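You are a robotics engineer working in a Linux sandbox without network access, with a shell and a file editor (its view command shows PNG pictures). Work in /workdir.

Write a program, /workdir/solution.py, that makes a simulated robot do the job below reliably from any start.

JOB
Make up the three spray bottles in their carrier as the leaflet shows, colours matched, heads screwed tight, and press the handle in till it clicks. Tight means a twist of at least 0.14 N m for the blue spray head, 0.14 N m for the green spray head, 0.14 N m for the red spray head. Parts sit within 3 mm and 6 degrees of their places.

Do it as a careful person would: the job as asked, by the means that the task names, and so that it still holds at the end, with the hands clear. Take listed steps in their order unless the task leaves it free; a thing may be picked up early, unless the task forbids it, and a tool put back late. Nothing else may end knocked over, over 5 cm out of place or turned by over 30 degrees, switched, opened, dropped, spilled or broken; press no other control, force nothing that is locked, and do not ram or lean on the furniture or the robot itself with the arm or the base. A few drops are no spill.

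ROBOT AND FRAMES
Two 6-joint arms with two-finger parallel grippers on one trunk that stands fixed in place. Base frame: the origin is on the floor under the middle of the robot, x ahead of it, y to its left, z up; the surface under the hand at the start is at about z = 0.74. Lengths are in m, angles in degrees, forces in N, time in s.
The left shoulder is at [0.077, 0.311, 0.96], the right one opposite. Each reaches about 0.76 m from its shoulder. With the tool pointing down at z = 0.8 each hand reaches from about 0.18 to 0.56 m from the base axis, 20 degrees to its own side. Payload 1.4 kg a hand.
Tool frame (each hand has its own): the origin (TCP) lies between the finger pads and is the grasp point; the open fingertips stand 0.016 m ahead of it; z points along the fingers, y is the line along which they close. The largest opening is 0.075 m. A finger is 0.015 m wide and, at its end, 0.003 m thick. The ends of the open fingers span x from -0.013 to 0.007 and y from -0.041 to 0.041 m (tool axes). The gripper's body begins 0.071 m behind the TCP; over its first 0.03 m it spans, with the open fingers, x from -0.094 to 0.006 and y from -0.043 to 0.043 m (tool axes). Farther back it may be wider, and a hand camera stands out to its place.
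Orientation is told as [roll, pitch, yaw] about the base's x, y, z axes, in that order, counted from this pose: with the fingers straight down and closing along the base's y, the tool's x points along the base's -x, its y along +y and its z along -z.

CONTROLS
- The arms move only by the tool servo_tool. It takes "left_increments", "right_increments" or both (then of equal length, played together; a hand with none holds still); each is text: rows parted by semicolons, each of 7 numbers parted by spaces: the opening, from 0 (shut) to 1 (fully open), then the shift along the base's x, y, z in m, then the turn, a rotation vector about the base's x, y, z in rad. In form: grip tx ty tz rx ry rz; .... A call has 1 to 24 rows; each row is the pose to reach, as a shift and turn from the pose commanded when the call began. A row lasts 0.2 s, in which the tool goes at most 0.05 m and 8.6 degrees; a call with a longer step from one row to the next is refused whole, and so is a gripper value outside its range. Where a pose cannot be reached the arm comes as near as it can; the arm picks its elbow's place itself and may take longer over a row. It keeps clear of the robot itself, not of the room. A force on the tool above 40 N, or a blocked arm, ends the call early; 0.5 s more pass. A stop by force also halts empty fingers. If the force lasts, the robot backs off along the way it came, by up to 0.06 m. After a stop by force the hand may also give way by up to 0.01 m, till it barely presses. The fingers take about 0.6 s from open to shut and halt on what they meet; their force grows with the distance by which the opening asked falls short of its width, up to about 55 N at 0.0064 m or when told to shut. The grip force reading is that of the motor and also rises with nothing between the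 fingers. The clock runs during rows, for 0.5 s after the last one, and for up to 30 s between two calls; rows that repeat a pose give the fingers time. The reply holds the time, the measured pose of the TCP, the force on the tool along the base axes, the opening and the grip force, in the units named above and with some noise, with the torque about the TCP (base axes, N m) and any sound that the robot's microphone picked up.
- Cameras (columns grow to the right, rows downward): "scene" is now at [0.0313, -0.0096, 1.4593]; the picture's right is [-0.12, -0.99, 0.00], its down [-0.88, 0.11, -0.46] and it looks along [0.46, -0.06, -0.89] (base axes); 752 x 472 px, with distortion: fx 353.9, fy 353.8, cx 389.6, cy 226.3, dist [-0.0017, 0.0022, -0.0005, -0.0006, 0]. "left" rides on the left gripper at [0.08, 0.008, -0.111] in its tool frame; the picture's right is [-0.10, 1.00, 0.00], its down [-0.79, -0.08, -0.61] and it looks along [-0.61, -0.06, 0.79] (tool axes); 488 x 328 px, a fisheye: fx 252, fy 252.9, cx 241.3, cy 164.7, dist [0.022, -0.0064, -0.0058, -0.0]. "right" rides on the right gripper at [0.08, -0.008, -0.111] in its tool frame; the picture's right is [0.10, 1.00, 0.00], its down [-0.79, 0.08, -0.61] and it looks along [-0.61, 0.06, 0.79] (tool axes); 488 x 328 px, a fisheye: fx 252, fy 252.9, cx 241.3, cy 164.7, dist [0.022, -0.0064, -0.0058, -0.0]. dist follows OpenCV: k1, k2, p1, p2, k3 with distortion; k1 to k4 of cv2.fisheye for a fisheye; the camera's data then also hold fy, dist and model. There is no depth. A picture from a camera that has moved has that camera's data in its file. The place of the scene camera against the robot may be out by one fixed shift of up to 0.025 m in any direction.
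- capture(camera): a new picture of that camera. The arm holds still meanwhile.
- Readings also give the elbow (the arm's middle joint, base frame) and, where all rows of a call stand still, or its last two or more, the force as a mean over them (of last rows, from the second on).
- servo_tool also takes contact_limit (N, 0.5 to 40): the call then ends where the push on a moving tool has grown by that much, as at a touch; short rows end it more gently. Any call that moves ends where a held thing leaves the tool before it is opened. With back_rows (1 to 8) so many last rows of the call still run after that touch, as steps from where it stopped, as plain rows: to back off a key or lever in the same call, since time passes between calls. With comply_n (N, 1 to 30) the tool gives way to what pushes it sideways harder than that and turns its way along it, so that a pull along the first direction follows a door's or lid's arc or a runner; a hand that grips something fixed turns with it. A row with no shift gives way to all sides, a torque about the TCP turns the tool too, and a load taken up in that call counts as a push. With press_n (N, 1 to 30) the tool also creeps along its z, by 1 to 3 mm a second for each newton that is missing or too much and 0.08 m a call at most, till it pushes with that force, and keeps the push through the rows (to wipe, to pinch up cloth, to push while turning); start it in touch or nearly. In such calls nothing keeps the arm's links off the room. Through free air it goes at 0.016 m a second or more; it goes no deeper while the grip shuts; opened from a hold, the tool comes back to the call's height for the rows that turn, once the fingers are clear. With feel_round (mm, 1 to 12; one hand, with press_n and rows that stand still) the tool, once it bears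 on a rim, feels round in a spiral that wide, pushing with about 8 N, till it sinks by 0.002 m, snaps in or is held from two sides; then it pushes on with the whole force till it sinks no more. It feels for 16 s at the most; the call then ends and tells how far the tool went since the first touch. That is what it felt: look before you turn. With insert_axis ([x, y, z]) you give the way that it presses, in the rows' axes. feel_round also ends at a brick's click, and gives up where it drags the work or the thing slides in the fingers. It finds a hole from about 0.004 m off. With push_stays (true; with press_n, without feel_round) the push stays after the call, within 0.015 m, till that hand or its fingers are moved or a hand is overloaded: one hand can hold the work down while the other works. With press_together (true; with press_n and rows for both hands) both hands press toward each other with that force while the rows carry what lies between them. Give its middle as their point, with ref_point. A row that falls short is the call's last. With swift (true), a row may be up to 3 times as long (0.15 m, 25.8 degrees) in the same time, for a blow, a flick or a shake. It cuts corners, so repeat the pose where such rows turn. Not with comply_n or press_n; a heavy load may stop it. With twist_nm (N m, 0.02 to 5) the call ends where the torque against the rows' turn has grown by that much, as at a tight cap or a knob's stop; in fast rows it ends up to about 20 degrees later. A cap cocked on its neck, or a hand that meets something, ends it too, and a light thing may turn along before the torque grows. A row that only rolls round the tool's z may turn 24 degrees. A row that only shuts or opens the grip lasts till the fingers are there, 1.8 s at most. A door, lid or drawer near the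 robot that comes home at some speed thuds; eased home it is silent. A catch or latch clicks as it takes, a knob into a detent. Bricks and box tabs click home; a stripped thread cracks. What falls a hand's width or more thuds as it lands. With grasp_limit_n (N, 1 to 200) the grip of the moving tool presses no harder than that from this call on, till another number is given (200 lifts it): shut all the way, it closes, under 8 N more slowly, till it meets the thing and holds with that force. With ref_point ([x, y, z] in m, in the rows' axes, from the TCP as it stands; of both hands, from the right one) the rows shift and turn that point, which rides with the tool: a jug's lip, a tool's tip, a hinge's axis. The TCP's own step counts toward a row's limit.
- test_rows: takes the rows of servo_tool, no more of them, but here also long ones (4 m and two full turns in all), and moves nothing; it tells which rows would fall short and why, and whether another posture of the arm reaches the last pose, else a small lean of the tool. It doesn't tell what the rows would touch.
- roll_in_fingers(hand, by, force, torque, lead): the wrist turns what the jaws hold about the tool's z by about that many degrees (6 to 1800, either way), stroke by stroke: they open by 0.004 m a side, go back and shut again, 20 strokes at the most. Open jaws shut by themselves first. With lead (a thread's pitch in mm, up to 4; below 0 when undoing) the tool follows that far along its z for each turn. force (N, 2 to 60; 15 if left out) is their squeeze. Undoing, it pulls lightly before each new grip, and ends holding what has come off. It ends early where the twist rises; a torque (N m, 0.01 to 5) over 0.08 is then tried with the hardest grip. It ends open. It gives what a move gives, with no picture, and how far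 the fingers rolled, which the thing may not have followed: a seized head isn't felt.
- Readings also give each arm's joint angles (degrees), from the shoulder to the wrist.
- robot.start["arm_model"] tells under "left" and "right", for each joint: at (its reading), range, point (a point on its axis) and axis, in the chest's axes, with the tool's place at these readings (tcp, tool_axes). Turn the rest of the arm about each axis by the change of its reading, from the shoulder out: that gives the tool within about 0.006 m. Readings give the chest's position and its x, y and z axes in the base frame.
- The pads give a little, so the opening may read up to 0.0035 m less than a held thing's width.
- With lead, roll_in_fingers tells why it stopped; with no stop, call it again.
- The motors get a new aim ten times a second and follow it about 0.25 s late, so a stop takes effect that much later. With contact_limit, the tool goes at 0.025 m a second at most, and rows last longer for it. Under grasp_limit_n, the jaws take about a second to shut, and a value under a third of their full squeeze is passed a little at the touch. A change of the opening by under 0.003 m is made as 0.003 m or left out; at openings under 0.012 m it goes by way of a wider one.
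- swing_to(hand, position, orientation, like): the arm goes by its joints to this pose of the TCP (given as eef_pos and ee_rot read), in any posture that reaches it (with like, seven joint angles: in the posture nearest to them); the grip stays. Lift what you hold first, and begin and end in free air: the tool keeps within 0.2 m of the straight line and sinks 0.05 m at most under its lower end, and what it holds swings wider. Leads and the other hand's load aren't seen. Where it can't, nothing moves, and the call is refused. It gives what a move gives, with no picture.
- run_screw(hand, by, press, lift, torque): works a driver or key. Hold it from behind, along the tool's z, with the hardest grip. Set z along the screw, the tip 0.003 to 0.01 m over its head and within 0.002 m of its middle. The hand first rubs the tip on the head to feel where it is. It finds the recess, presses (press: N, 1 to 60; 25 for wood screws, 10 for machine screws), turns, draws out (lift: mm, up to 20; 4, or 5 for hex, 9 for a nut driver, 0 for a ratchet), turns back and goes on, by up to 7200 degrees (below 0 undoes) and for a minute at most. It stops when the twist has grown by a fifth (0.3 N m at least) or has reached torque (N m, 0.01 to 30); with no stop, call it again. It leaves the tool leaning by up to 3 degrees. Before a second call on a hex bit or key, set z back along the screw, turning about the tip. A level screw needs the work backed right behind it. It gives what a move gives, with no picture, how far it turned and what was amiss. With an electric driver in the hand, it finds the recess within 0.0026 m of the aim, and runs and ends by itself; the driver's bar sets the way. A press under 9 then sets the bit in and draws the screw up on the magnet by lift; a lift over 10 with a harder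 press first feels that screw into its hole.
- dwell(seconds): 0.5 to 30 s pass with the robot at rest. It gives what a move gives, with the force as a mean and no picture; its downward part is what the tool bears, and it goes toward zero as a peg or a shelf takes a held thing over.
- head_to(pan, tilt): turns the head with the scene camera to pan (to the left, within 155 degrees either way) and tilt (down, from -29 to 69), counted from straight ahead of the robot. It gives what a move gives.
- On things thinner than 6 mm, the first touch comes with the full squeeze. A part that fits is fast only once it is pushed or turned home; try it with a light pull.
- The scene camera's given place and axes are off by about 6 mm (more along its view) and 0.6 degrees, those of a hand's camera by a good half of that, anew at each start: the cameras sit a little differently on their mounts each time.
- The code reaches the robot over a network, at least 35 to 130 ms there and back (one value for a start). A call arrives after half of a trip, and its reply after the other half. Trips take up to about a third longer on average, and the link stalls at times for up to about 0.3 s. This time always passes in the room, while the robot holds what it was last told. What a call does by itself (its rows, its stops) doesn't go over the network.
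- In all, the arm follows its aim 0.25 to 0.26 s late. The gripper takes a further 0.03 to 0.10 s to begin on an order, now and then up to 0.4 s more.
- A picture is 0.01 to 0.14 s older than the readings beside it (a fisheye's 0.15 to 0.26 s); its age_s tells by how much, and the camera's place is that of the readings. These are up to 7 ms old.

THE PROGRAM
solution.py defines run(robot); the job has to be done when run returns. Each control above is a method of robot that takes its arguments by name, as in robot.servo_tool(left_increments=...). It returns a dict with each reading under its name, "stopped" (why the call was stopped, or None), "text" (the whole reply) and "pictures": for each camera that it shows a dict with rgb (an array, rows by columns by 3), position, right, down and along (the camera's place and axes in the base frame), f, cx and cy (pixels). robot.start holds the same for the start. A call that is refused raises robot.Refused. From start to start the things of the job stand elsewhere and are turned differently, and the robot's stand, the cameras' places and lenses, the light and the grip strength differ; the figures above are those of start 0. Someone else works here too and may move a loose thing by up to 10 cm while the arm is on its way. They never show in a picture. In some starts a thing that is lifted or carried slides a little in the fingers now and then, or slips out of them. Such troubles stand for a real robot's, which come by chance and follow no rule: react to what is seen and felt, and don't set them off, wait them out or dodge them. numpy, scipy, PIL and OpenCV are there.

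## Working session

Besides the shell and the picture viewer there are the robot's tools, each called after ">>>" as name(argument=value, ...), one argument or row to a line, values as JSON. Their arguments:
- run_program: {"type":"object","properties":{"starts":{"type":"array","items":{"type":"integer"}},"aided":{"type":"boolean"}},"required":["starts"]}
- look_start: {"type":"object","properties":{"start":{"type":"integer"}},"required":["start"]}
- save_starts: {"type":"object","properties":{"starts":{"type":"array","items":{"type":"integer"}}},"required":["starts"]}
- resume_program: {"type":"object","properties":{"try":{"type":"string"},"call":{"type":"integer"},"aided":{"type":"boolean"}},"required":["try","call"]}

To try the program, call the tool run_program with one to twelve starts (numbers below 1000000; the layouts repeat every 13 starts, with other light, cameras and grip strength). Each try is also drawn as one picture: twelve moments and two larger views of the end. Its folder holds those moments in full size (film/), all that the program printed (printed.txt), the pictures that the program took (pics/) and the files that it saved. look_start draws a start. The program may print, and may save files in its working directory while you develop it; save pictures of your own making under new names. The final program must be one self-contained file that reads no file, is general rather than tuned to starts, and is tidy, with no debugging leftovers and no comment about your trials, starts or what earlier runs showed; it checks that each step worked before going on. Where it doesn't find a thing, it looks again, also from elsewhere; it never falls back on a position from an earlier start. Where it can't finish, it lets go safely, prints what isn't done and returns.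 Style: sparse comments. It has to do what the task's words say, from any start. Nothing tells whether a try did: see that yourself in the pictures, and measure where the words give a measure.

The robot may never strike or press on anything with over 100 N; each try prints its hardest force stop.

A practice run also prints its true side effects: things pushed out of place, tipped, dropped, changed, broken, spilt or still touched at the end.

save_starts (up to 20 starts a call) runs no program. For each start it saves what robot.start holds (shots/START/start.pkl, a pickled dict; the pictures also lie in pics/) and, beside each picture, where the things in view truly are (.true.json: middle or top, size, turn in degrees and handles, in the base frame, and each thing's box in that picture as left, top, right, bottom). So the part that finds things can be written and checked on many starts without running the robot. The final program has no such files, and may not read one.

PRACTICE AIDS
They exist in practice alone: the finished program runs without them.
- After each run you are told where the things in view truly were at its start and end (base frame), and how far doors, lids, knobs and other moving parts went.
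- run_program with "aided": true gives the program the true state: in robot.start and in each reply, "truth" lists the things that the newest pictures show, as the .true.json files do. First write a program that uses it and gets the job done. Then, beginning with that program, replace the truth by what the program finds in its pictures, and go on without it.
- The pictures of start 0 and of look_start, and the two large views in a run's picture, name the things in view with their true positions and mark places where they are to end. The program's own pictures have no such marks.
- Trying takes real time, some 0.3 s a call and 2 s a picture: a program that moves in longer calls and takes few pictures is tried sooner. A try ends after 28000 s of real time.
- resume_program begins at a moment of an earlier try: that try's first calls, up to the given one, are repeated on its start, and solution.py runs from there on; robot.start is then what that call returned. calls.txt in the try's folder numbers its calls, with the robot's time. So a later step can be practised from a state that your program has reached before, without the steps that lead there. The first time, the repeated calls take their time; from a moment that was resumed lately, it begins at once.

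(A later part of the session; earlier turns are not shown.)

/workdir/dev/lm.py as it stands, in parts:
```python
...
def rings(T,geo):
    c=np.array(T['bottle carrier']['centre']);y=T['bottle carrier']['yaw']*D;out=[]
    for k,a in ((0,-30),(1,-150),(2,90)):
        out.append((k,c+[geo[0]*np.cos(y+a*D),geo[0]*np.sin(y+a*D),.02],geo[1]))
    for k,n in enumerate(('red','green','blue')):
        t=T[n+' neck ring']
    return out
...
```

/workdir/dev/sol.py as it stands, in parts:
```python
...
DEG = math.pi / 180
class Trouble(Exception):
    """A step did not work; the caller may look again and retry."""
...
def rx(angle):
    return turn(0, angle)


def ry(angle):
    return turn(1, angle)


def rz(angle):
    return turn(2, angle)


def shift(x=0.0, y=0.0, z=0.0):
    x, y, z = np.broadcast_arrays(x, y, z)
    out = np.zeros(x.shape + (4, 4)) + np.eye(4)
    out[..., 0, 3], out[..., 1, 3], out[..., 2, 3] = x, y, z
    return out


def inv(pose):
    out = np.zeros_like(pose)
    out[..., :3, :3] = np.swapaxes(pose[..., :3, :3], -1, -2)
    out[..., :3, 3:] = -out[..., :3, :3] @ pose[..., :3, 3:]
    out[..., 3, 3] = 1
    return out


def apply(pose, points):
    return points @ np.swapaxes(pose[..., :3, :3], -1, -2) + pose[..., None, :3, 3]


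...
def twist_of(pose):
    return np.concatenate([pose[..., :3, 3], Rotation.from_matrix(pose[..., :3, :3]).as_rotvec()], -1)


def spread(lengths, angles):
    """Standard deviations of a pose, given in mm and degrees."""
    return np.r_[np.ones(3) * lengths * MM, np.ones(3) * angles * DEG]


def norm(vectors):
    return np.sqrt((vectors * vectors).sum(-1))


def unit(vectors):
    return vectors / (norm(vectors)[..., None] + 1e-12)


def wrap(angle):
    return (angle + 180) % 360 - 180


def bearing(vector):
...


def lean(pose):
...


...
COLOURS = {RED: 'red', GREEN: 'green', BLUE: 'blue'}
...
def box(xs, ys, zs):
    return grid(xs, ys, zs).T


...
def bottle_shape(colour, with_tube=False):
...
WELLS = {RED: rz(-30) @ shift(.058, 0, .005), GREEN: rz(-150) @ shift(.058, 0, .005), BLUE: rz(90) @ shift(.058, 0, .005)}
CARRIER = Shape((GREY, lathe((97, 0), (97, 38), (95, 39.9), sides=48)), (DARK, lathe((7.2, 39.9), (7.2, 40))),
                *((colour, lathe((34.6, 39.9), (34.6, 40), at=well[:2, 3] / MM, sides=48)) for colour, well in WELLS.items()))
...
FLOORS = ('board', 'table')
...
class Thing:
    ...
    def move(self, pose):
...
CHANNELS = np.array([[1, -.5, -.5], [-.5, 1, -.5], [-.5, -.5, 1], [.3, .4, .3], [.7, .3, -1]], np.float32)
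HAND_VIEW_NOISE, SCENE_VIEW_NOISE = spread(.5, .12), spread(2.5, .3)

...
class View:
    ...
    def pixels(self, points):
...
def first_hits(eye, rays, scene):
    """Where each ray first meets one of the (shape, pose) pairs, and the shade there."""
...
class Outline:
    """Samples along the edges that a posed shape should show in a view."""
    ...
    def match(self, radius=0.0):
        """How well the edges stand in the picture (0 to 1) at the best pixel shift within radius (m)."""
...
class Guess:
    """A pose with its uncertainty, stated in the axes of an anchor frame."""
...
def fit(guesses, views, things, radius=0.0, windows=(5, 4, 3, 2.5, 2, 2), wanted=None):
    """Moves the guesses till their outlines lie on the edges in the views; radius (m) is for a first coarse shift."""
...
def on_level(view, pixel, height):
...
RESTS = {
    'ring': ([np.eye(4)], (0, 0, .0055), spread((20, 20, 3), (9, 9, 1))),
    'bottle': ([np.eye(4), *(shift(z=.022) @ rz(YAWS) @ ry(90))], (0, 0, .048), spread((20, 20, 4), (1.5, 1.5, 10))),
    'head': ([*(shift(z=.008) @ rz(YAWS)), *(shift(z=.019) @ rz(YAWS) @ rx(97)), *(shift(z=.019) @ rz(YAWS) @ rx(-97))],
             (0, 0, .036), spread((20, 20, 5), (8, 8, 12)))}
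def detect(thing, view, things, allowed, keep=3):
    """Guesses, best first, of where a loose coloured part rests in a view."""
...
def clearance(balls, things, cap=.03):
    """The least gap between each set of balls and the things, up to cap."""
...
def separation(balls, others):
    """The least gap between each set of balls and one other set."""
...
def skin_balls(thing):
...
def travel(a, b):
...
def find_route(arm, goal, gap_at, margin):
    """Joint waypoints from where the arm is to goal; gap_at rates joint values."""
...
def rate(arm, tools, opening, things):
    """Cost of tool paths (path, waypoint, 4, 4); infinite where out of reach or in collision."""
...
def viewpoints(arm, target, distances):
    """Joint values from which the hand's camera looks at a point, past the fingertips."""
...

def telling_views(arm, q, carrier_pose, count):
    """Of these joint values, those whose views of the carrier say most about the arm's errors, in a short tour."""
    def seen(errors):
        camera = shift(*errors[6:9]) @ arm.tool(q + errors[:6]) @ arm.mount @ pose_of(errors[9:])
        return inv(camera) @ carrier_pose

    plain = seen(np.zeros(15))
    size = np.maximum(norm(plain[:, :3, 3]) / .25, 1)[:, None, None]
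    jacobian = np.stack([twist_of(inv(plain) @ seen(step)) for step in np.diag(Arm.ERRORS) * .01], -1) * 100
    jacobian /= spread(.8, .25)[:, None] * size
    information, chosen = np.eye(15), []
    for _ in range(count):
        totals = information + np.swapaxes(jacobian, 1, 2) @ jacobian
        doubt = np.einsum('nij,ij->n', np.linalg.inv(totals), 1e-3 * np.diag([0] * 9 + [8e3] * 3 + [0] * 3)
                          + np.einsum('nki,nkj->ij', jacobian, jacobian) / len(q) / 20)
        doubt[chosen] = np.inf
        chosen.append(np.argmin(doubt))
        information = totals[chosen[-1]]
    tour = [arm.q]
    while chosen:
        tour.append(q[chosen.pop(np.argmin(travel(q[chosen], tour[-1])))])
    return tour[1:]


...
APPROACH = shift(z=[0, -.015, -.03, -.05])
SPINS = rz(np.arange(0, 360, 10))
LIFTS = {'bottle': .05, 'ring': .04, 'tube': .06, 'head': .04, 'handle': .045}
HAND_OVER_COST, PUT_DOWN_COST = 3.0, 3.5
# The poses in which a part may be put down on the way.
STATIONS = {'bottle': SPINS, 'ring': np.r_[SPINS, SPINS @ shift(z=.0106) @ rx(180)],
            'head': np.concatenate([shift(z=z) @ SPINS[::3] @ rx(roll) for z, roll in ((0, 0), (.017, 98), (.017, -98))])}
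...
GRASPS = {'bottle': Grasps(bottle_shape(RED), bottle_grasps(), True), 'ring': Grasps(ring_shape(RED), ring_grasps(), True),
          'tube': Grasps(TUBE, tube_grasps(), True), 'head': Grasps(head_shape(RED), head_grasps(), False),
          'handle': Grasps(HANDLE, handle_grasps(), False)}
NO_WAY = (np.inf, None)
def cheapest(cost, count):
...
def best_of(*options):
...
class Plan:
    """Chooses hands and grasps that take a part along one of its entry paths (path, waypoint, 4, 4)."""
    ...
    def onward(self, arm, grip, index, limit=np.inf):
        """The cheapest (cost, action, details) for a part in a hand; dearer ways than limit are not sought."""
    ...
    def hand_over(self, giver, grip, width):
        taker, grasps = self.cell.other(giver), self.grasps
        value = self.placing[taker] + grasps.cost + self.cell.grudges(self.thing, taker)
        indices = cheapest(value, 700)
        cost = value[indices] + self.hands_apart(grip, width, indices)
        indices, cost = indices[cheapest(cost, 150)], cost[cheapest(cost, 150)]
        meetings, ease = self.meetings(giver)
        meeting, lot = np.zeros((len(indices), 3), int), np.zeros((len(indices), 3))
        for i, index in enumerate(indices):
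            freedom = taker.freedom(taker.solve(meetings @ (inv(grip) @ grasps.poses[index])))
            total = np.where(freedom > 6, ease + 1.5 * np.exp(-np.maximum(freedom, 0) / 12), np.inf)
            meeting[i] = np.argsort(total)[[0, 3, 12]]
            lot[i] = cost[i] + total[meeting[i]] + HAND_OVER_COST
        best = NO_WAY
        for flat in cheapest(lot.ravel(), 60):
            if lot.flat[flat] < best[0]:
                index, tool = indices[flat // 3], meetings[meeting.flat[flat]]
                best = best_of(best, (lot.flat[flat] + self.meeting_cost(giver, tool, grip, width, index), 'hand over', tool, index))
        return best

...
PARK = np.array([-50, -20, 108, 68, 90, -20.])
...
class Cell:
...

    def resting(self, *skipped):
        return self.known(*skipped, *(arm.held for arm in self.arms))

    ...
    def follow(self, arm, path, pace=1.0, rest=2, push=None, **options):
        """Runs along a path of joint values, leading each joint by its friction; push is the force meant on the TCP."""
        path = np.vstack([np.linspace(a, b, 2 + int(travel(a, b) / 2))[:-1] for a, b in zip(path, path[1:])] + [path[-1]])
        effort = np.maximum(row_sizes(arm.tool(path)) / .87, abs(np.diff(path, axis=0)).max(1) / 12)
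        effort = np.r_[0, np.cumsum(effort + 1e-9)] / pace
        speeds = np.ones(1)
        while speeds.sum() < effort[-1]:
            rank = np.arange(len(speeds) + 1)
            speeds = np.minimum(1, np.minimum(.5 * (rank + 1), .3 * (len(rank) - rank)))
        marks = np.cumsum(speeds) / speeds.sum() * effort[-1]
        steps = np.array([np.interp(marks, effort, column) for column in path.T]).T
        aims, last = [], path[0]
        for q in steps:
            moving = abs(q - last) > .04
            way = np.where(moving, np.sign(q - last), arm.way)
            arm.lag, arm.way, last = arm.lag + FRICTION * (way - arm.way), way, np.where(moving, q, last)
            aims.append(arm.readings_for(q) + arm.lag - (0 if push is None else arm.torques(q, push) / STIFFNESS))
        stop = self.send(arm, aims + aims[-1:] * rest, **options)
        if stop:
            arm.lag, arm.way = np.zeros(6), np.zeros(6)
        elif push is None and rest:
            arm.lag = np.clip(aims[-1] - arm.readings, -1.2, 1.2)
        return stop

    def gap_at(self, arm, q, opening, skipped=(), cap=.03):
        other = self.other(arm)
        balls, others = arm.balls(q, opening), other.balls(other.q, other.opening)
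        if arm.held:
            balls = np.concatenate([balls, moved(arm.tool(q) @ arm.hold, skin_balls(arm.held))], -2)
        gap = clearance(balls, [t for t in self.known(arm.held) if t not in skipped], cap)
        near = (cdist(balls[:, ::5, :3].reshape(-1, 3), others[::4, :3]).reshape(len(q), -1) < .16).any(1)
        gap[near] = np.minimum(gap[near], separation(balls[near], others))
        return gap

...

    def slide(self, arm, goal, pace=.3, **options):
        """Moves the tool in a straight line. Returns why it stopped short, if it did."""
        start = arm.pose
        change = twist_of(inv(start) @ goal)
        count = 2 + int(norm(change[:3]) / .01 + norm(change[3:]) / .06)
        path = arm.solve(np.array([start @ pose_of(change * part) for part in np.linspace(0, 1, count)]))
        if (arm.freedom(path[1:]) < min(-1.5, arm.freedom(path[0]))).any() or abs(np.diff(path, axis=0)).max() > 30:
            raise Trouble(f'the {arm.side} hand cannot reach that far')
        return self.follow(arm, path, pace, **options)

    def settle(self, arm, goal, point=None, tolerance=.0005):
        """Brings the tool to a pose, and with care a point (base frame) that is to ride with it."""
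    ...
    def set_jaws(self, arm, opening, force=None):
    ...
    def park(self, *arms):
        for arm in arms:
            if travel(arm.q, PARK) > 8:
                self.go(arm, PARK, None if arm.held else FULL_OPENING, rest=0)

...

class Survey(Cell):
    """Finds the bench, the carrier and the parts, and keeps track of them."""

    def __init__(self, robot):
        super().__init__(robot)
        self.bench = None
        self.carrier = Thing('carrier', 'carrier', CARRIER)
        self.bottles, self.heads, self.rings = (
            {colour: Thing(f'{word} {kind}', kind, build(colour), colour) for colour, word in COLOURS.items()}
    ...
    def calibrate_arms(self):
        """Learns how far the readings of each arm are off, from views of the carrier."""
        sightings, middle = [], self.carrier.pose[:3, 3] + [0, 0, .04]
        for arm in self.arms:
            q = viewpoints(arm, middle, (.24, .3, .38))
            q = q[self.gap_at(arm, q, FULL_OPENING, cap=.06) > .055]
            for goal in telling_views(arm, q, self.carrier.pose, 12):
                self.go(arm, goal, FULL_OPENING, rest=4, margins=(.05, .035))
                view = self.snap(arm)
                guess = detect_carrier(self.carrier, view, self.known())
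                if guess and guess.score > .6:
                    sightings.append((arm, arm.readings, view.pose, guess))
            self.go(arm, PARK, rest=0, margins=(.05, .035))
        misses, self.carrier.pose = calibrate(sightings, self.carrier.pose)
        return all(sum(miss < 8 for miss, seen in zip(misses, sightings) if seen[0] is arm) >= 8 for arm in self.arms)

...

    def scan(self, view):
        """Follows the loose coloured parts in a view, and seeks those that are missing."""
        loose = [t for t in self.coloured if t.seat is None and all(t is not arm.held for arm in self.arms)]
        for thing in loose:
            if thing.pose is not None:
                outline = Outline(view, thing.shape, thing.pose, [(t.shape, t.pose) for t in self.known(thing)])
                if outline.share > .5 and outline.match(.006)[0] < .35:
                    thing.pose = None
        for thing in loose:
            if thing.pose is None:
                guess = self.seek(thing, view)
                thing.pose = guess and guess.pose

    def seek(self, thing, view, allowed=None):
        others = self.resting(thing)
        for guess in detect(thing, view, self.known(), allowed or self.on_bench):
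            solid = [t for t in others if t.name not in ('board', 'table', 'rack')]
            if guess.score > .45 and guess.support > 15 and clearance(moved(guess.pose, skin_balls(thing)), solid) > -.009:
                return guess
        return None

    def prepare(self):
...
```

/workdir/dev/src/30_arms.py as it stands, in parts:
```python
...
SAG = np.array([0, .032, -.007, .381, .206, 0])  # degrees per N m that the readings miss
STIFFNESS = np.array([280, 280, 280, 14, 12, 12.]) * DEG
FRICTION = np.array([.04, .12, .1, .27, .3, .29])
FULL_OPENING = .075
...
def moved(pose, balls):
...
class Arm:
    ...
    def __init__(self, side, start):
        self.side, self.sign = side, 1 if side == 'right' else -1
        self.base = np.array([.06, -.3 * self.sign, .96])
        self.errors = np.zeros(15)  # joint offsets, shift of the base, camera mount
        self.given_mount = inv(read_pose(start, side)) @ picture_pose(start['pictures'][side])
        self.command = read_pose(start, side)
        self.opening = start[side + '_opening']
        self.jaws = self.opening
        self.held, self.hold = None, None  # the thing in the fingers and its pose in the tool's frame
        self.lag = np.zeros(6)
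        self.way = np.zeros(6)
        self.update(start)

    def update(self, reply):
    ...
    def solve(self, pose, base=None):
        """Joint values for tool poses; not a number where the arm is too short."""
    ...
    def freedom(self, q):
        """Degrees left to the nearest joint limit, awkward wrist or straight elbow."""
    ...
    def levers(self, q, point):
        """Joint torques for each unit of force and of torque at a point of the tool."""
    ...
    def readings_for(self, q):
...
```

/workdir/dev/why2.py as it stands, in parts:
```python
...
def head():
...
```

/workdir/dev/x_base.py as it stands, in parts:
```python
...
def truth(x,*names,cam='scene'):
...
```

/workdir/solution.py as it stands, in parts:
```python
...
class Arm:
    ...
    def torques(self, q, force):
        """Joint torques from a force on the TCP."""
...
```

```bash
cd /workdir; export OMP_NUM_THREADS=1; python - <<'E'
def sub(f,a,b):
    s=open(f).read();assert s.count(a)==1,(f,a,s.count(a));open(f,'w').write(s.replace(a,b))
f='dev/src/60_cell.py'
sub(f,'''        """Runs along a path of joint values, leading each joint by its friction; push is the force meant on the TCP."""''',
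'''        """Runs along a path of joint values, leading each joint by its friction and by the give under a push.

        push is a downward force (N) and the point of the tool that bears it."""''')
sub(f,'''            aims.append(arm.readings_for(q) + arm.lag - (0 if push is None else arm.torques(q, push) / STIFFNESS))
''','''            give = arm.levers(q, push[1])[:, 2] * push[0] * (1 / STIFFNESS + SAG) if push else 0
            aims.append(arm.readings_for(q) + arm.lag - give)
''')
sub(f,'''        elif push is None and rest:''','''        elif rest and not push:''')
s=open(f).read()
s+='''
    def look(self, arm, points, seen=(), skipped=(), avoid=()):
        """The view of these points that adds most to the views seen; the arm keeps clear of the balls to avoid."""
        middle, other = points.mean(0), self.other(arm)
        q = viewpoints(arm, middle, (.17, .22, .29, .38, .5))
        eyes = (arm.tool(q) @ arm.mount)[:, :3, 3]
        scene, balls = [(t.shape, t.pose) for t in self.known(*skipped)], other.balls(other.q, other.opening)
        share = np.mean([in_sight(point, eyes, scene, balls) for point in points], 0)
        known = 3 * np.eye(3) + sum(told(view.pose[:3, 3] - middle) for view in seen)
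        cost = travel(q, arm.q) / 300 - np.log(np.linalg.det(known + told(eyes - middle) * share[:, None, None] ** 2))
        cost[share < .25] = np.inf
        width, failures = arm.opening if arm.held else FULL_OPENING, 0
        for some in np.array_split(cheapest(cost, 400), 20):
            some = some[self.gap_at(arm, q[some], width) > .022] if len(some) else some
            for goal in q[some]:
                if all(separation(arm.balls(goal, width), keep) > .025 for keep in avoid) and failures < 4:
                    path = self.route(arm, goal, width)
                    failures += path is None
                    if path is not None:
                        self.run_route(arm, path, FULL_OPENING, 4)
                        return self.snap(arm)
        return None
'''
a=s.index('    def go(');b=s.index('    def slide(')
s=s[:a]+'''    def route(self, arm, goal, width, margins=(.018, .007)):
        for margin in margins:
            path = find_route(arm, goal, lambda q: self.gap_at(arm, q, width, margin + .002), margin)
            if path is not None:
                return path
        return None

    def run_route(self, arm, path, opening, rest):
        if not arm.held:
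            arm.jaws = opening
        arm.lag = FRICTION * arm.way
        stop = self.follow(arm, path, .8 if arm.held else 1, rest)
        if stop:
            raise Trouble(f'the {arm.side} arm stopped on its way: {stop}')

    def go(self, arm, goal, opening=FULL_OPENING, rest=4, **options):
        """Moves through free air to these joint values."""
        path = self.route(arm, goal, arm.opening if arm.held else max(opening, arm.opening), **options)
        if path is None:
            raise Trouble(f'the {arm.side} arm has no free way')
        self.run_route(arm, path, opening, rest)

'''+s[b:]
s=s.replace("def gap_at(self, arm, q, opening, skipped=(), cap=.03):","def gap_at(self, arm, q, opening, cap=.03):").replace("[t for t in self.known(arm.held) if t not in skipped]","self.known(arm.held)")
s=s.replace("self.go(arm, PARK, None if arm.held else FULL_OPENING, rest=0)","self.go(arm, PARK, arm.jaws, rest=0)")
s=s.replace('''    def resting(self''','''    def holder(self, thing):
        return next((arm for arm in self.arms if arm.held is thing), None)

    def note(self, guess):
        guess.thing.move(guess.pose)
        arm = self.holder(guess.thing)
        if arm:
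            arm.hold = inv(arm.pose) @ guess.pose

    def resting(self''')
open(f,'w').write(s)
sub('dev/src/50_planning.py','''def telling_views(''','''def in_sight(point, eyes, scene, balls):
    rays = eyes - point
    offsets = balls[:, :3] - point
    along = np.clip(unit(rays) @ offsets.T, 0, norm(rays)[:, None])
    past_robot = (norm(offsets) ** 2 - along ** 2 > balls[:, 3] ** 2).all(1)
    return past_robot & (first_hits(point, rays, scene)[0] > 1)


def told(ray):
    """The information that a view along a ray gives on a position."""
    way = unit(ray)
    return (np.eye(3) - way[..., None] * way[..., None, :]) / (norm(ray) ** 2)[..., None, None]


def telling_views(''')
f='dev/src/70_survey.py'
sub(f,"self.go(arm, goal, FULL_OPENING, rest=4, margins=(.05, .035))","self.go(arm, goal, margins=(.05, .035))")
sub(f,"if t.name not in ('board', 'table', 'rack')]","if t.name not in (*FLOORS, 'rack')]")
sub(f,'''        loose = [t for t in self.coloured if t.seat is None and all(t is not arm.held for arm in self.arms)]
''','''        loose = [t for t in self.coloured if t.seat is None and not self.holder(t)]
''')
sub(f,'''                outline = Outline(view, thing.shape, thing.pose, [(t.shape, t.pose) for t in self.known(thing)])
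''','''                outline = self.outline(thing, view)
''')
sub(f,'''    def scan(self, view):''','''    def outline(self, thing, view):
        return Outline(view, thing.shape, thing.pose, [(t.shape, t.pose) for t in self.known(thing)])

    def scan(self, view):''')
s=open(f).read()
s+='''
    def refresh(self):
        """Draws the arms back and follows up on whatever has been moved."""
        self.park(*self.arms)
        view = self.snap()
        if self.outline(self.carrier, view).match(.008)[0] < .45:
            self.track_carrier(view)
        self.scan(view)

    def track_carrier(self, view):
        carrier, found = self.carrier, []
        middle = carrier.centre
        for yaw in range(-60, 61, 10):
            pose = carrier.pose @ rz(yaw)
            riders = [(t.shape, pose @ inv(carrier.pose) @ t.pose) for t in carrier.riders]
            score, offset = Outline(view, CARRIER, pose, riders).match(.12)
            found.append((score, shift(*(on_level(view, view.pixels(middle[None])[0] + offset, middle[2]) - middle)) @ pose))
        old, guesses = carrier.pose, []
        for _, pose in sorted(found, key=lambda item: -item[0])[:4]:
            carrier.move(pose)
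            guesses += fit([Guess(carrier, pose, spread((20, 20, 1), (.1, .1, 8)))], [view], self.known(), .012, (7, 5, 4, 3, 2, 2))
        best = max(guesses, key=lambda guess: guess.score)
        carrier.move(best.pose if best.score > .45 else old)

    def nearest_arm(self, place):
        return min(self.arms, key=lambda arm: norm(place - arm.base))

    def resting_guess(self, thing, pose):
        sigma = RESTS[thing.kind][2] if thing.kind in RESTS else spread((8, 8, 2), (2, 2, 8))
        return Guess(thing, pose, sigma, shift(*apply(pose, thing.shape.centre)[0]))

    def search(self, thing):
        """Looks all over the bench for a part, with the hands' cameras."""
        for depth, across in sorted(product((-.15, .05), (-.42, -.2, 0, .2, .42)), key=lambda at: at[1] * (thing.kind != 'head' and -1 or 1)):
            place = apply(self.bench, np.array([depth, across, .03]))
            arm = self.nearest_arm(place[0])
            self.park(self.other(arm))
            view = self.look(arm, place + box((-.06, .06), (-.06, .06), (0,)))
            guess = view and self.seek(thing, view)
            if guess:
                return self.note(guess)
        raise Trouble(f'the {thing.name} was not found')

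    def locate(self, thing):
        """Measures a resting part and its neighbours in two close views, which it returns."""
        if thing.pose is None:
            self.search(thing)
        centre, views = thing.centre, []
        arm = self.nearest_arm(centre)
        self.park(self.other(arm))
        for _ in range(2):
            views += filter(None, [self.look(arm, marks(thing), views, [thing])])
        if not views:
            raise Trouble(f'the {thing.name} cannot be seen')
        poses = [thing.pose]
        if thing.kind in RESTS:
            poses += [g.pose for g in detect(thing, views[0], self.known(), lambda place: norm(place - centre) < .13)]
        if thing.kind == 'bottle':
            poses += [pose @ shift(z=.098) @ rx(180) for pose in poses[:2] if lean(pose) > 45]
        best = max((fit([self.resting_guess(thing, pose)], views, self.known(), .015, (7, 5, 4, 3, 2, 2))[0] for pose in poses),
                   key=lambda guess: guess.score)
        if best.score < .45:
            thing.pose = None
            raise Trouble(f'the {thing.name} is not where it was')
        self.note(best)
        for other in self.resting(thing):
            if other.kind in GRASPS and other.seat is None and norm(other.centre - centre) < .2:
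                guess = fit([self.resting_guess(other, other.pose)], views, self.known(), .012)[0]
                if guess.score > .55 and guess.support > 60:
                    self.note(guess)
        return views
'''
s=s.replace('''class Survey(Cell):''','''def marks(thing, count=10):
    """Some points spread over a thing."""
    skin = thing.shape.skin
    return apply(thing.pose, skin[np.linspace(0, len(skin) - 1, count).astype(int)] * .8 + thing.shape.centre * .2)


class Survey(Cell):''')
open(f,'w').write(s)
E
cat > dev/src/80_handling.py <<'E'


# ---------------------------------------------------------------- taking and placing

GRIP_FORCES = {'bottle': 25, 'ring': 18, 'tube': 20, 'head': 40, 'handle': 45}
# For each kind: its seated height in the frame of what takes it; and over that, the heights at which it
# hovers, may first touch and is let go.
SEATS = {'bottle': (0, .052, .035, .0005), 'ring': (.105, .04, .028, .007), 'tube': (.011, .135, .122, .0015),
         'head': (.123, .037, .0125, -.001), 'handle': (.011, .045, .029, .004)}
PECKS = [(0, 0), *((radius * math.cos(a * DEG), radius * math.sin(a * DEG))
                   for radius, angles in ((1, (0, 120, 240, 60, 180, 300)), (1.8, (30, 150, 270, 90, 210, 330))) for a in angles)]


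def seat_pose(thing, seat):
    return seat.pose @ (WELLS[thing.colour] if thing.kind == 'bottle' else shift(z=SEATS[thing.kind][0]))


def turned_like(place, pose):
    """The pose at a place, with the turn about z and the side up that another pose has."""
    local = inv(place) @ pose
    return place @ rz(bearing(local[:3, 0])) @ (np.eye(4) if local[2, 2] > 0 else shift(z=.0106) @ rx(180))


class Handling(Survey):
    """Takes parts, passes them on and sets them in their places."""

    def __init__(self, robot):
        super().__init__(robot)
        self.failed = []

    def grudges(self, thing, arm):
        """Extra cost of the grasps that are like those that have failed."""
        poses = GRASPS[thing.kind].poses
        return sum(2.0 * (norm(poses[:, :3, 2] - grip[:3, 2]) < .3) for was, by, grip in self.failed if was is thing and by is arm)

    def held_guess(self, arm, pitch=0):
        tool = arm.pose
        return Guess(arm.held, tool @ ry(pitch) @ arm.hold, spread((3, .6, 3), (3, 7, 3)), tool)

    def seat_guess(self, seat):
        sigma = spread((6, 6, 2), (.3, .3, 3)) if seat is self.carrier else spread((4, 4, 2), (1.5, 1.5, .5))
        return Guess(seat, seat.pose, sigma)

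    def measure_hold(self, arm, views, seat=None):
        """Finds how a part sits in the fingers, and with it where its seat is."""
        best = None
        for pitch in (0, -18, 18, -40, 40):
            guesses = [self.held_guess(arm, pitch)] + ([self.seat_guess(seat)] if seat else [])
            fit(guesses, views, self.known(), .006 if best is None else .015, (7, 5, 4, 3, 2, 2, 2))
            if best is None or guesses[0].score > best[0].score + .03:
                best = guesses
            if best[0].score > .65:
                break
        for guess in best:
            if guess.score < .35:
                raise Trouble(f'the {guess.thing.name} is not seen where it should be')
        for guess in best:
            self.note(guess)

    def confirm(self, arm, thing, views):
        """Looks once more at a part that the hand is about to take."""
        view = self.snap(arm)
        outline = self.outline(thing, view)
        if outline.share > .3 and outline.match(.007)[0] < .35:
            raise Trouble(f'the {thing.name} has moved')
        for earlier in views:
            earlier.noise = OTHER_VIEW_NOISE
        guess = fit([Guess(thing, thing.pose, spread(2.5, 1.5), shift(*thing.centre))], [view, *views], self.known(), .005)[0]
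        self.note(guess)

    def close_in(self, arm, thing, index, views=(), force=None, upright=False):
        """Brings a hand round a part and shuts it."""
        grasps = GRASPS[thing.kind]

        def grip():
            return (turned_like(shift(*thing.pose[:3, 3]), thing.pose) if upright else thing.pose) @ grasps.poses[index]

        self.go(arm, arm.solve(grip() @ APPROACH[-1]), grasps.opening[index])
        self.confirm(arm, thing, views)
        self.settle(arm, grip() @ APPROACH[-1], tolerance=.003)
        stop = self.slide(arm, grip(), contact_limit=9)
        if not stop:
            self.settle(arm, grip(), tolerance=.001)
            self.set_jaws(arm, 0, force or GRIP_FORCES[thing.kind])
        if stop or not -.005 < arm.opening - grasps.width[index] < .004:
            self.failed.append((thing, arm, grasps.poses[index]))
            self.let_go(arm, grasps.opening[index])
            raise Trouble(f'the {arm.side} hand did not get hold of the {thing.name}')
        giver = self.holder(thing)
        if giver:
            giver.held = None
        arm.held, arm.grasp = thing, index
        arm.hold = shift(y=-(inv(arm.pose) @ grip())[1, 3]) @ inv(arm.pose) @ grip() @ inv(grasps.poses[index])

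    def let_go(self, arm, opening=None, back=.03):
        opening = opening or GRASPS[arm.held.kind].opening[arm.grasp]
        arm.held = None
        self.set_jaws(arm, opening)
        self.slide(arm, arm.pose @ shift(z=-back), .4, rest=3)

    def pick(self, arm, thing, index, views):
        self.park(self.other(arm))
        self.close_in(arm, thing, index, views)
        stop = self.slide(arm, shift(z=LIFTS[thing.kind]) @ arm.pose, rest=4)
        if stop:
            raise Trouble(f'the {thing.name} could not be lifted: {stop}')
        self.measure_hold(arm, [self.snap(arm)])

    def observe(self, arm, points, count, skipped, avoid=()):
        """Views of a held part from its own hand and from the other one."""
        views = []
        for _ in range(count):
            views += filter(None, [self.look(self.other(arm), points, views, skipped, avoid)])
        for view in views:
            view.noise = OTHER_VIEW_NOISE
        return [self.snap(arm), *views]

    def hand_over(self, giver, tool, index):
        thing, taker, width = giver.held, self.other(giver), giver.opening
        self.park(taker)
        self.go(giver, giver.solve(tool))
        views = self.observe(giver, marks(thing), 1, [thing])
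        self.measure_hold(giver, views)
        self.close_in(taker, thing, index, views)
        self.let_go(giver, width + .014, .05)
        self.park(giver)
        self.measure_hold(taker, [self.snap(taker)])

    def put_down(self, arm, path):
        self.park(self.other(arm))
        self.go(arm, arm.solve(path[0] @ inv(arm.hold)))
        self.measure_hold(arm, [self.snap(arm)])
        self.slide(arm, shift(z=.008) @ path[-1] @ inv(arm.hold))
        self.slide(arm, shift(z=-.002) @ path[-1] @ inv(arm.hold), contact_limit=4)
        self.let_go(arm)

    def insert(self, arm, seat, path):
        """Lines a held part up over its seat and lowers it in."""
        thing = arm.held
        _, hover, touch, last = SEATS[thing.kind]

        def at(height, aside=(0, 0)):
            return turned_like(seat_pose(thing, seat) @ shift(*aside, height), path[-1])

        def height():
            return (inv(at(0)) @ thing.pose)[2, 3] * np.sign(path[-1][2, 2])

        def bring(pose, tolerance):
            self.settle(arm, pose @ inv(arm.hold), pose[:3, 3], tolerance)

        self.park(self.other(arm))
        self.go(arm, arm.solve(path[0] @ inv(arm.hold)))
        bring(at(hover), .002)
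        tools = arm.solve(at(last) @ inv(arm.hold) @ APPROACH[[0, 2]])
        avoid = [arm.balls(q, arm.opening + .015) for q in tools if np.isfinite(q).all()]
        points = apply(at(0), box((-.008, .008), (-.008, .008), (touch + .003, hover + .006)))
        for _ in range(3):
            self.measure_hold(arm, self.observe(arm, points, 2, [thing, *seat.riders * (seat.kind == 'bottle')], avoid), seat)
            miss = twist_of(inv(at(hover)) @ thing.pose)
            if norm(miss[:2]) < .006 and norm(miss[3:5]) < 4 * DEG:
                break
            bring(at(hover), .001)
        for peck in PECKS[:13 if thing.kind == 'handle' else 4]:
            aside = np.array(peck) * (.0008 if thing.kind == 'handle' else .0015)
            bring(at(touch + .004, aside), .0004)
            self.slide(arm, at(touch - .007, aside) @ inv(arm.hold), .15, contact_limit=6)
            if height() < touch - .0035:
                self.slide(arm, at(last) @ inv(arm.hold), .3, contact_limit=7)
                if height() < last + .005:
                    return
            self.slide(arm, at(touch + .006, aside) @ inv(arm.hold))
        bring(at(hover), .002)
        raise Trouble(f'the {thing.name} does not go in')

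    def check_seated(self, thing, seat, views):
        """Whether a part that was let go sits in its place; if so it rides with its seat from now on."""
        place = turned_like(seat_pose(thing, seat), thing.pose)
        trials = [fit([Guess(thing, pose, spread(4, (5, 5, 5 if thing.kind in ('head', 'handle') else .5))), self.seat_guess(seat)],
                      views, self.known(), .004) for pose in (place, thing.pose)]
        guess, under = max(trials, key=lambda trial: trial[0].score)
        if guess.score < .35:
            thing.pose = None
            return False
        if under.score > .45:
            self.note(under)
        self.note(guess)
        miss = twist_of(inv(turned_like(seat_pose(thing, seat), thing.pose)) @ thing.pose)
        if norm(miss[:2]) > .005 or abs(miss[2]) > .004 or norm(miss[3:5]) > 7 * DEG:
            return False
        thing.seat = seat
        seat.riders.append(thing)
        return True
E
rm dev/src/80_job.py
cat > dev/src/90_job.py <<'E'


# ---------------------------------------------------------------- the job

TIGHT = .14
THREAD_TURN, THREAD_PITCH, THREAD_DROP = 525, .004, .006
LIGHT_PUSH, FIRM_PUSH = 7, 24


class Job(Handling):

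    def entries(self, thing, seat):
        """Poses of a part on its way in, for each turn in which it may go in, and a cost for each."""
        _, hover, _, last = SEATS[thing.kind]
        ways = shift(z=[hover, (hover + last) / 2, last])[None]
        if thing.kind == 'handle':
            gaps = np.array([30, 150, 270]) * DEG
            sides = np.r_[shift(.11 * np.cos(gaps), .11 * np.sin(gaps), hover), shift(z=[.19])]
            ways = np.concatenate([sides[:, None], ways.repeat(4, 0)], 1)
        turns = STATIONS['ring'] if thing.kind == 'ring' else SPINS
        paths = (seat_pose(thing, seat) @ ways[:, None] @ turns[:, None]).reshape(-1, *ways.shape[1:])
        near = self.resting(thing, seat, self.carrier, *seat.riders * (seat.kind == 'bottle'))
        paths = paths[clearance(moved(paths, skin_balls(thing)), near).min(1) > .003]
        if thing.kind == 'handle':
            return paths, abs(wrap(2 * (bearing(paths[:, -1, :3, 0]) - bearing(seat.pose[:3, 0])))) / 200
        return paths, np.zeros(len(paths))

    def advance(self, thing, seat):
        """One step that brings a part nearer to its seat."""
        arm = self.holder(thing)
        if arm is None:
            self.refresh()
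            views = self.locate(thing)
            cost, arm, index = Plan(self, thing, *self.entries(thing, seat)).pick()
            if cost == np.inf:
                raise Trouble(f'the {thing.name} is out of reach')
            return self.pick(arm, thing, index, views)
        cost, action, *details = Plan(self, thing, *self.entries(thing, seat)).onward(arm, inv(arm.hold), arm.grasp)
        if cost == np.inf:
            raise Trouble(f'there is no way on for the {thing.name}')
        if action == 'hand over':
            return self.hand_over(arm, *details)
        if action == 'put down':
            return self.put_down(arm, *details)
        self.insert(arm, seat, *details)
        self.let_go(arm)
        views = [self.snap(arm), self.snap(self.other(arm))]
        views[1].noise = OTHER_VIEW_NOISE
        if not self.check_seated(thing, seat, views):
            raise Trouble(f'the {thing.name} does not sit right')

    def recover(self):
        for arm in self.arms:
            if arm.held and arm.opening < GRASPS[arm.held.kind].width[arm.grasp] - .005:
                arm.held.pose = None
                arm.held = None

    def persist(self, done, step, tries=6):
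        for _ in range(25):
            if done():
                return
            try:
                step()
            except Trouble as trouble:
                print(f'Trying again: {trouble}.')
                self.recover()
                tries -= 1
                if not tries:
                    raise
        raise Trouble('it took too many steps')

    def fit_in(self, thing, seat):
        self.persist(lambda: thing.seat, lambda: self.advance(thing, seat))
        if thing.kind == 'tube':
            seat.shape = bottle_shape(seat.colour, with_tube=True)

    def plan_stroke(self, thing, angle, tilt_cost, last_arm):
        """The (cost, arm, grasp, angle) of the best stroke toward turning an upright part by an angle."""
        grasps, best = GRASPS[thing.kind], NO_WAY
        obstacles, pose = self.resting(thing), turned_like(shift(*thing.pose[:3, 3]), thing.pose)
        angles = np.sign(angle) * np.unique(np.minimum(np.arange(0, 201, 10), abs(angle)))
        for arm in self.arms:
            able = np.flatnonzero(grasps.firm)
            cost = rate(arm, (pose @ grasps.poses[able])[:, None] @ APPROACH, grasps.opening[able], obstacles)
            toll = grasps.cost + tilt_cost * (1 + grasps.poses[:, 2, 2]) + self.grudges(thing, arm) + (arm is not last_arm)
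            for turned in angles[1:] if angle else angles:
                able, cost = able[np.isfinite(cost)], cost[np.isfinite(cost)]
                tools = (pose @ rz(turned) @ shift(z=-.002) @ grasps.poses[able])[:, None] @ APPROACH[[0, 2]]
                cost = np.maximum(cost, rate(arm, tools, grasps.opening[able], obstacles))
                if len(able):
                    total = cost + toll[able] - abs(turned) / 30 - 2 * (turned == angle)
                    best = best_of(best, (total.min(), arm, able[total.argmin()], turned))
        if best[0] == np.inf:
            raise Trouble(f'no hand can turn the {thing.name}')
        return best

    def stroke(self, arm, angle, force):
        """Turns the held part about its upright axis while pressing it down. Returns the twist felt at the end."""
        thing, tool, rest = arm.held, arm.pose, arm.q
        axis, point = shift(*thing.pose[:3, 3]), arm.hold[:3, 3]
        angles = np.linspace(0, angle, 2 + int(abs(angle) / 4))
        path = arm.solve(axis @ shift(z=angles / 360 * THREAD_PITCH * (thing.kind == 'head')) @ rz(angles) @ inv(axis) @ tool)
        if not (arm.freedom(path) > -1.5).all():
            raise Trouble(f'the {arm.side} hand cannot turn that far')
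        stop = None
        for share in (.5, 1) if force > 10 else ():
            stop = stop or self.follow(arm, np.array([rest, rest]), rest=1, push=(force * share, point))
        stop = stop or self.follow(arm, path, .6, 3, push=(force, point) if force else None)
        twist = arm.torque[2] + np.cross(arm.pose[:3, 3] - thing.pose[:3, 3], arm.force)[2]
        if force:
            self.follow(arm, np.array([arm.q if stop else path[-1]] * 2), push=(1, point))
        if stop:
            raise Trouble(f'turning the {thing.name} was stopped: {stop}')
        return twist

    def regrip(self, arm, thing, index):
        self.park(self.other(arm))
        self.close_in(arm, thing, index, force=200, upright=True)

    def inspect(self, thing):
        """Measures a seated part against its seat in two close views."""
        arm, views = self.nearest_arm(thing.centre), []
        self.park(self.other(arm))
        for _ in range(2):
            views += filter(None, [self.look(arm, marks(thing), views, [thing])])
        guesses = fit([Guess(thing, thing.pose, spread(4, (3, 3, 8))), self.seat_guess(thing.seat)], views, self.known(), .008)
        if min(guess.score for guess in guesses) < .4:
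            raise Trouble(f'the {thing.name} is not seen in its place')
        for guess in guesses[::-1]:
            self.note(guess)
        return twist_of(inv(turned_like(seat_pose(thing, thing.seat), thing.pose)) @ thing.pose)

    def screw(self, head):
        """Screws a head down and tight, and leaves its nozzle pointing outward."""
        state = {'turned': 0, 'tight': False, 'done': False, 'arm': None}

        def step():
            outward = bearing((self.carrier.pose @ WELLS[head.colour] - self.carrier.pose)[:3, 3])
            left = (bearing(head.pose[:3, 0]) - outward + 5) % 360 - 5
            if state['tight'] and left < 5:
                state['done'] = True
                return
            while not state['tight'] and left < max(30, THREAD_TURN + 75 - state['turned']):
                left += 360
            firm = not state['tight'] and state['turned'] > THREAD_TURN - 110
            _, arm, index, angle = self.plan_stroke(head, -left, 3 if firm else 1, state['arm'])
            self.regrip(arm, head, index)
            try:
                twist = self.stroke(arm, angle, FIRM_PUSH if firm else LIGHT_PUSH)
            finally:
                self.let_go(arm)
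            state['turned'], state['arm'] = state['turned'] - angle, arm
            if firm and state['turned'] > THREAD_TURN + 60 and twist > TIGHT:
                state['tight'] = self.inspect(head)[2] < .0015 - THREAD_DROP

        self.persist(lambda: state['done'], step)

    def click_handle(self):
        """Turns the handle's bar as the leaflet shows and presses it home."""
        handle, arm = self.handle, None
        for _ in range(4):
            left = wrap(2 * (bearing(self.carrier.pose[:3, 0]) - bearing(handle.pose[:3, 0]))) / 2
            _, arm, index, angle = self.plan_stroke(handle, left, 2, arm)
            self.regrip(arm, handle, index)
            self.stroke(arm, angle, 0)
            if angle == left:
                break
            self.let_go(arm)
        rest, point = np.array([arm.q] * 2), apply(arm.hold, np.array([0, 0, .21]))[0]
        for force in (8, 14, 20, 26, 32, 37):
            if self.follow(arm, rest, rest=3, push=(force, point)) or 'snap' in self.heard:
                break
        self.follow(arm, rest, push=(1, point))
        self.let_go(arm)

    def far_first(self, arm):
        return sorted(COLOURS, key=lambda colour: -norm((self.carrier.pose @ WELLS[colour])[:3, 3] - arm.base))

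    def steps(self):
        left, right = self.arms
        for colour in self.far_first(left):
            yield self.bottles[colour].name, lambda: self.fit_in(self.bottles[colour], self.carrier)
        for colour in self.far_first(left):
            yield self.rings[colour].name, lambda: self.fit_in(self.rings[colour], self.bottles[colour])
        for tube, colour in zip(self.tubes, self.far_first(left)):
            yield tube.name, lambda: self.fit_in(tube, self.bottles[colour])
        for colour in self.far_first(right):
            yield self.heads[colour].name, lambda: self.fit_in(self.heads[colour], self.bottles[colour])
            yield 'screw', lambda: self.screw(self.heads[colour])
        yield 'handle', lambda: self.fit_in(self.handle, self.carrier)
        yield 'click', lambda: self.persist(lambda: 'snap' in self.heard, self.click_handle, 3)
        yield 'park', lambda: self.park(*self.arms)
E
python - <<'E'
def sub(f,a,b):
    s=open(f).read();assert s.count(a)==1,(f,a,s.count(a));open(f,'w').write(s.replace(a,b))
sub('/workdir/dev/src/40_vision.py','HAND_VIEW_NOISE, SCENE_VIEW_NOISE = spread(.5, .12), spread(2.5, .3)','HAND_VIEW_NOISE, OTHER_VIEW_NOISE, SCENE_VIEW_NOISE = spread(.5, .12), spread(1.8, .25), spread(2.5, .3)')
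sub('/workdir/dev/src/30_arms.py',"        self.lag = np.zeros(6)\n","        self.grasp = None\n        self.lag = np.zeros(6)\n")
E
cat > dev/wrap.py <<'E'


# ======== development wrapper ========
import os, pickle, time, json, traceback, glob, functools
np.set_printoptions(precision=1, suppress=True, linewidth=220)
cv2.setNumThreads(1)
class Tap:
    def __init__(s, robot):
        s.rb = robot; s.start = robot.start; s.Refused = robot.Refused; s.n = 0; s.truth = {}; s.f = open('calls.pkl', 'wb'); s.last = None; s.t = 0; s.state = robot.start
        pickle.dump(robot.start, s.f)
    def __getattr__(s, name):
        def call(**k):
            s.n += 1
            r = getattr(s.rb, name)(**k)
            for t in r.get('truth') or []: s.truth[t['name'] + (str(t['centre']) if 'tube' in t['name'] else '')] = t
            s.last = r
            if 't' in r: s.t = r['t']; s.state = r
            small = {a: b for a, b in r.items() if a not in ('text', 'pictures')}
            small['pictures'] = {c: {a: (cv2.imencode('.png', b)[1] if a == 'rgb' else b) for a, b in p.items()} for c, p in r.get('pictures', {}).items()}
            pickle.dump((name, k, small), s.f); s.f.flush()
            odd = {a: b for a, b in r.items() if b and not a.startswith(('left_', 'right_', 'chest', 'head pan')) and a not in ('t', 'truth', 'pictures', 'text') and 'allow' not in a}
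            if odd: log('!!', name, str(odd)[:300])
            return r
        return call
TAP = None; JOB = None; LOG = None; DEPTH = [0]; FITS = None
def log(*a): print('%4d %6.1f' % (TAP.n, TAP.t), ' ' * DEPTH[0], *a, file=LOG, flush=True)
def show(x):
    if isinstance(x, Arm): return x.side[0].upper()
    if isinstance(x, Thing): return x.name
    if isinstance(x, (list, tuple)): return '(' + ','.join(filter(None, map(show, x))) + ')' if len(x) < 6 else ''
    if isinstance(x, (float, np.floating)): return '%.3g' % x
    if isinstance(x, (str, int, np.integer, bool, np.bool_)): return str(x)
    return ''
def mmdeg(t): return np.r_[t[:3] * 1e3, t[3:] / DEG]
def trace(cls, name, after=None):
    f = getattr(cls, name)
    def g(self, *a, **k):
        if after is None: log(name, *filter(None, map(show, a)))
        DEPTH[0] += 1
        try: r = f(self, *a, **k)
        finally: DEPTH[0] -= 1
        if after: log(name, after(self, a, k, r))
        return r
    setattr(cls, name, g)
def gdesc(thing, i):
    G = GRASPS[thing.kind]; p = G.poses[i]; return 'w%.0f t%.0f' % (G.width[i] * 1e3, math.degrees(math.acos(-p[2, 2])) * (1 if p[2, 0] <= 0 else -1))
def instrument():
    for n in 'refresh locate search pick hand_over put_down insert let_go inspect screw click_handle track_carrier fit_in'.split(): trace(Job, n)
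    trace(Job, 'close_in', lambda s, a, k, r: '%s %s open %.1f' % (show(a[:2]), gdesc(a[1], a[2]), a[0].opening * 1e3))
    trace(Job, 'slide', lambda s, a, k, r: '%s miss %s F %s %s' % (show(a[0]), mmdeg(np.r_[a[0].pose[:3, 3] - a[1][:3, 3], twist_of(a[0].pose @ inv(a[1]))[3:]]), a[0].force, 'CL' if 'contact_limit' in k else '') + (' part %s' % ((a[0].held.pose[:3, 3] - (a[1] @ a[0].hold)[:3, 3]) * 1e3) if a[0].held else ''))
    trace(Job, 'check_seated', lambda s, a, k, r: '%s %s' % (r, None if a[0].pose is None else mmdeg(twist_of(inv(turned_like(seat_pose(a[0], a[1]), a[0].pose)) @ a[0].pose))))
    trace(Job, 'stroke', lambda s, a, k, r: '%s twist %.2f' % (show(a), r))
    trace(Job, 'inspect', lambda s, a, k, r: mmdeg(r))
    trace(Job, 'look', lambda s, a, k, r: show(a[0]) + (' NONE' if r is None else ' %s' % ((r.pose[:3, 3] - a[1].mean(0)) * 100).round()))
    trace(Plan, 'pick', lambda s, a, k, r: show(r) + (' ' + gdesc(s.thing, r[2]) if r[0] < np.inf else ''))
    snap = Job.snap
    def snapped(self, arm=None):
        v = snap(self, arm); v.call = TAP.n; v.balls = np.vstack([e.balls(e.q, e.opening) for e in self.arms]); return v
    Job.snap = snapped
    plain = globals()['fit']
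    def fitted(guesses, views, things, *a, **k):
        r = plain(guesses, views, things, *a, **k)
        import sys; who = sys._getframe(1).f_code.co_name
        if who in ('<listcomp>', '<genexpr>'): who = sys._getframe(2).f_code.co_name
        if not who.startswith('detect'):
            pickle.dump(dict(n=TAP.n, who=who, guesses=[(g.thing.name, g.start, g.pose, g.sigma, g.anchor, g.score) for g in guesses], args=(a, k), views=[(v.call, v.pose, v.noise, v.balls.astype(np.float32)) for v in views], things={t.name: t.pose for t in things}, tubed=[t.name for t in things if t.kind == 'bottle' and len(t.shape.shades) > 5]), FITS); FITS.flush()
            log('fit', who, ' | '.join('%s %.2f/%d %s' % (g.thing.name, g.score, g.support, mmdeg(np.r_[(apply(g.pose, g.thing.shape.centre) - apply(g.start, g.thing.shape.centre))[0], twist_of(g.pose @ inv(g.start))[3:]])) for g in guesses))
        return r
    globals()['fit'] = fitted
def save(job, k):
    name = lambda t: t and t.name
    return dict(step=k, n=TAP.n, t=TAP.t, key=TAP.state['left_eef_pos'] + TAP.state['right_eef_pos'], bench=job.bench, scene=job.scene_error, heard=job.heard,
                arms=[{**{a: getattr(arm, a) for a in 'errors given_mount command opening jaws hold grasp lag way readings force torque'.split()}, 'held': name(arm.held)} for arm in job.arms],
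                things={t.name: (t.pose, name(t.seat), [r.name for r in t.riders]) for t in job.things})
def restore(ck, first):
    class R: start = first
    job = Job(R); by = {t.name: t for t in job.things}
    job.bench, job.scene_error, job.heard = ck['bench'], ck['scene'], ck['heard']
    for arm, d in zip(job.arms, ck['arms']): arm.__dict__.update(d); arm.held = by.get(d['held'])
    for n, (pose, seat, riders) in ck['things'].items():
        t = by[n]; t.pose, t.seat, t.riders = pose, by.get(seat), [by[r] for r in riders]
        if t.kind == 'tube' and seat: t.seat.shape = bottle_shape(t.seat.colour, True)
    return job
def run(robot):
    global TAP, JOB, LOG, FITS
    TAP = Tap(robot); LOG = open('log.txt', 'w'); FITS = open('fits.pkl', 'wb'); instrument(); t0 = time.time(); first = 0
    res = json.load(open('/workdir/dev/resume.json')) if robot.start.get('t', 1) != 0 else None
    cks = open('ck.pkl', 'wb')
    try:
        if res:
            ck = pickle.load(open(res['ck'], 'rb')); job = restore(ck, pickle.load(open('/workdir/shots/0/start.pkl', 'rb'))); job.robot = TAP; TAP.n = ck['n']; first = ck['step']; TAP.t = ck['t']
            TAP.state = dict(left_eef_pos=ck['key'][:3], right_eef_pos=ck['key'][3:])
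        else:
            job = Job(TAP); job.prepare()
        for k, (name, step) in enumerate(job.steps()):
            if k < first: continue
            if k >= STOP: break
            pickle.dump(save(job, k), cks); cks.flush(); log('=====', k, name)
            try: step()
            except Trouble as e: print('FAILED', k, name, e); break
        pickle.dump(save(job, k + 1), cks); cks.flush()
    except Exception: print(traceback.format_exc()[-900:])
    print(TAP.n, 'calls, t %.0f, real %.0f, cpu %.0f' % (TAP.t, time.time() - t0, time.process_time()))
_print = print
def print(*a, **k):
    _print(*a, **k)
    if 'file' not in k and LOG: log('PRINT', *a)
E
cat > dev/mk.sh <<'E'
#!/bin/bash
cd /workdir && dev/build.sh && (cat dev/sol.py dev/wrap.py; echo "STOP = ${1:-99}") > solution.py && python -c "import solution" && rm -rf __pycache__
E
chmod +x dev/mk.sh; time dev/mk.sh 2
```

```text
real	0m0.963s
user	0m0.832s
sys	0m0.079s
```

```bash
cd /workdir; dev/mk.sh 4
```

```text
(no output)
```

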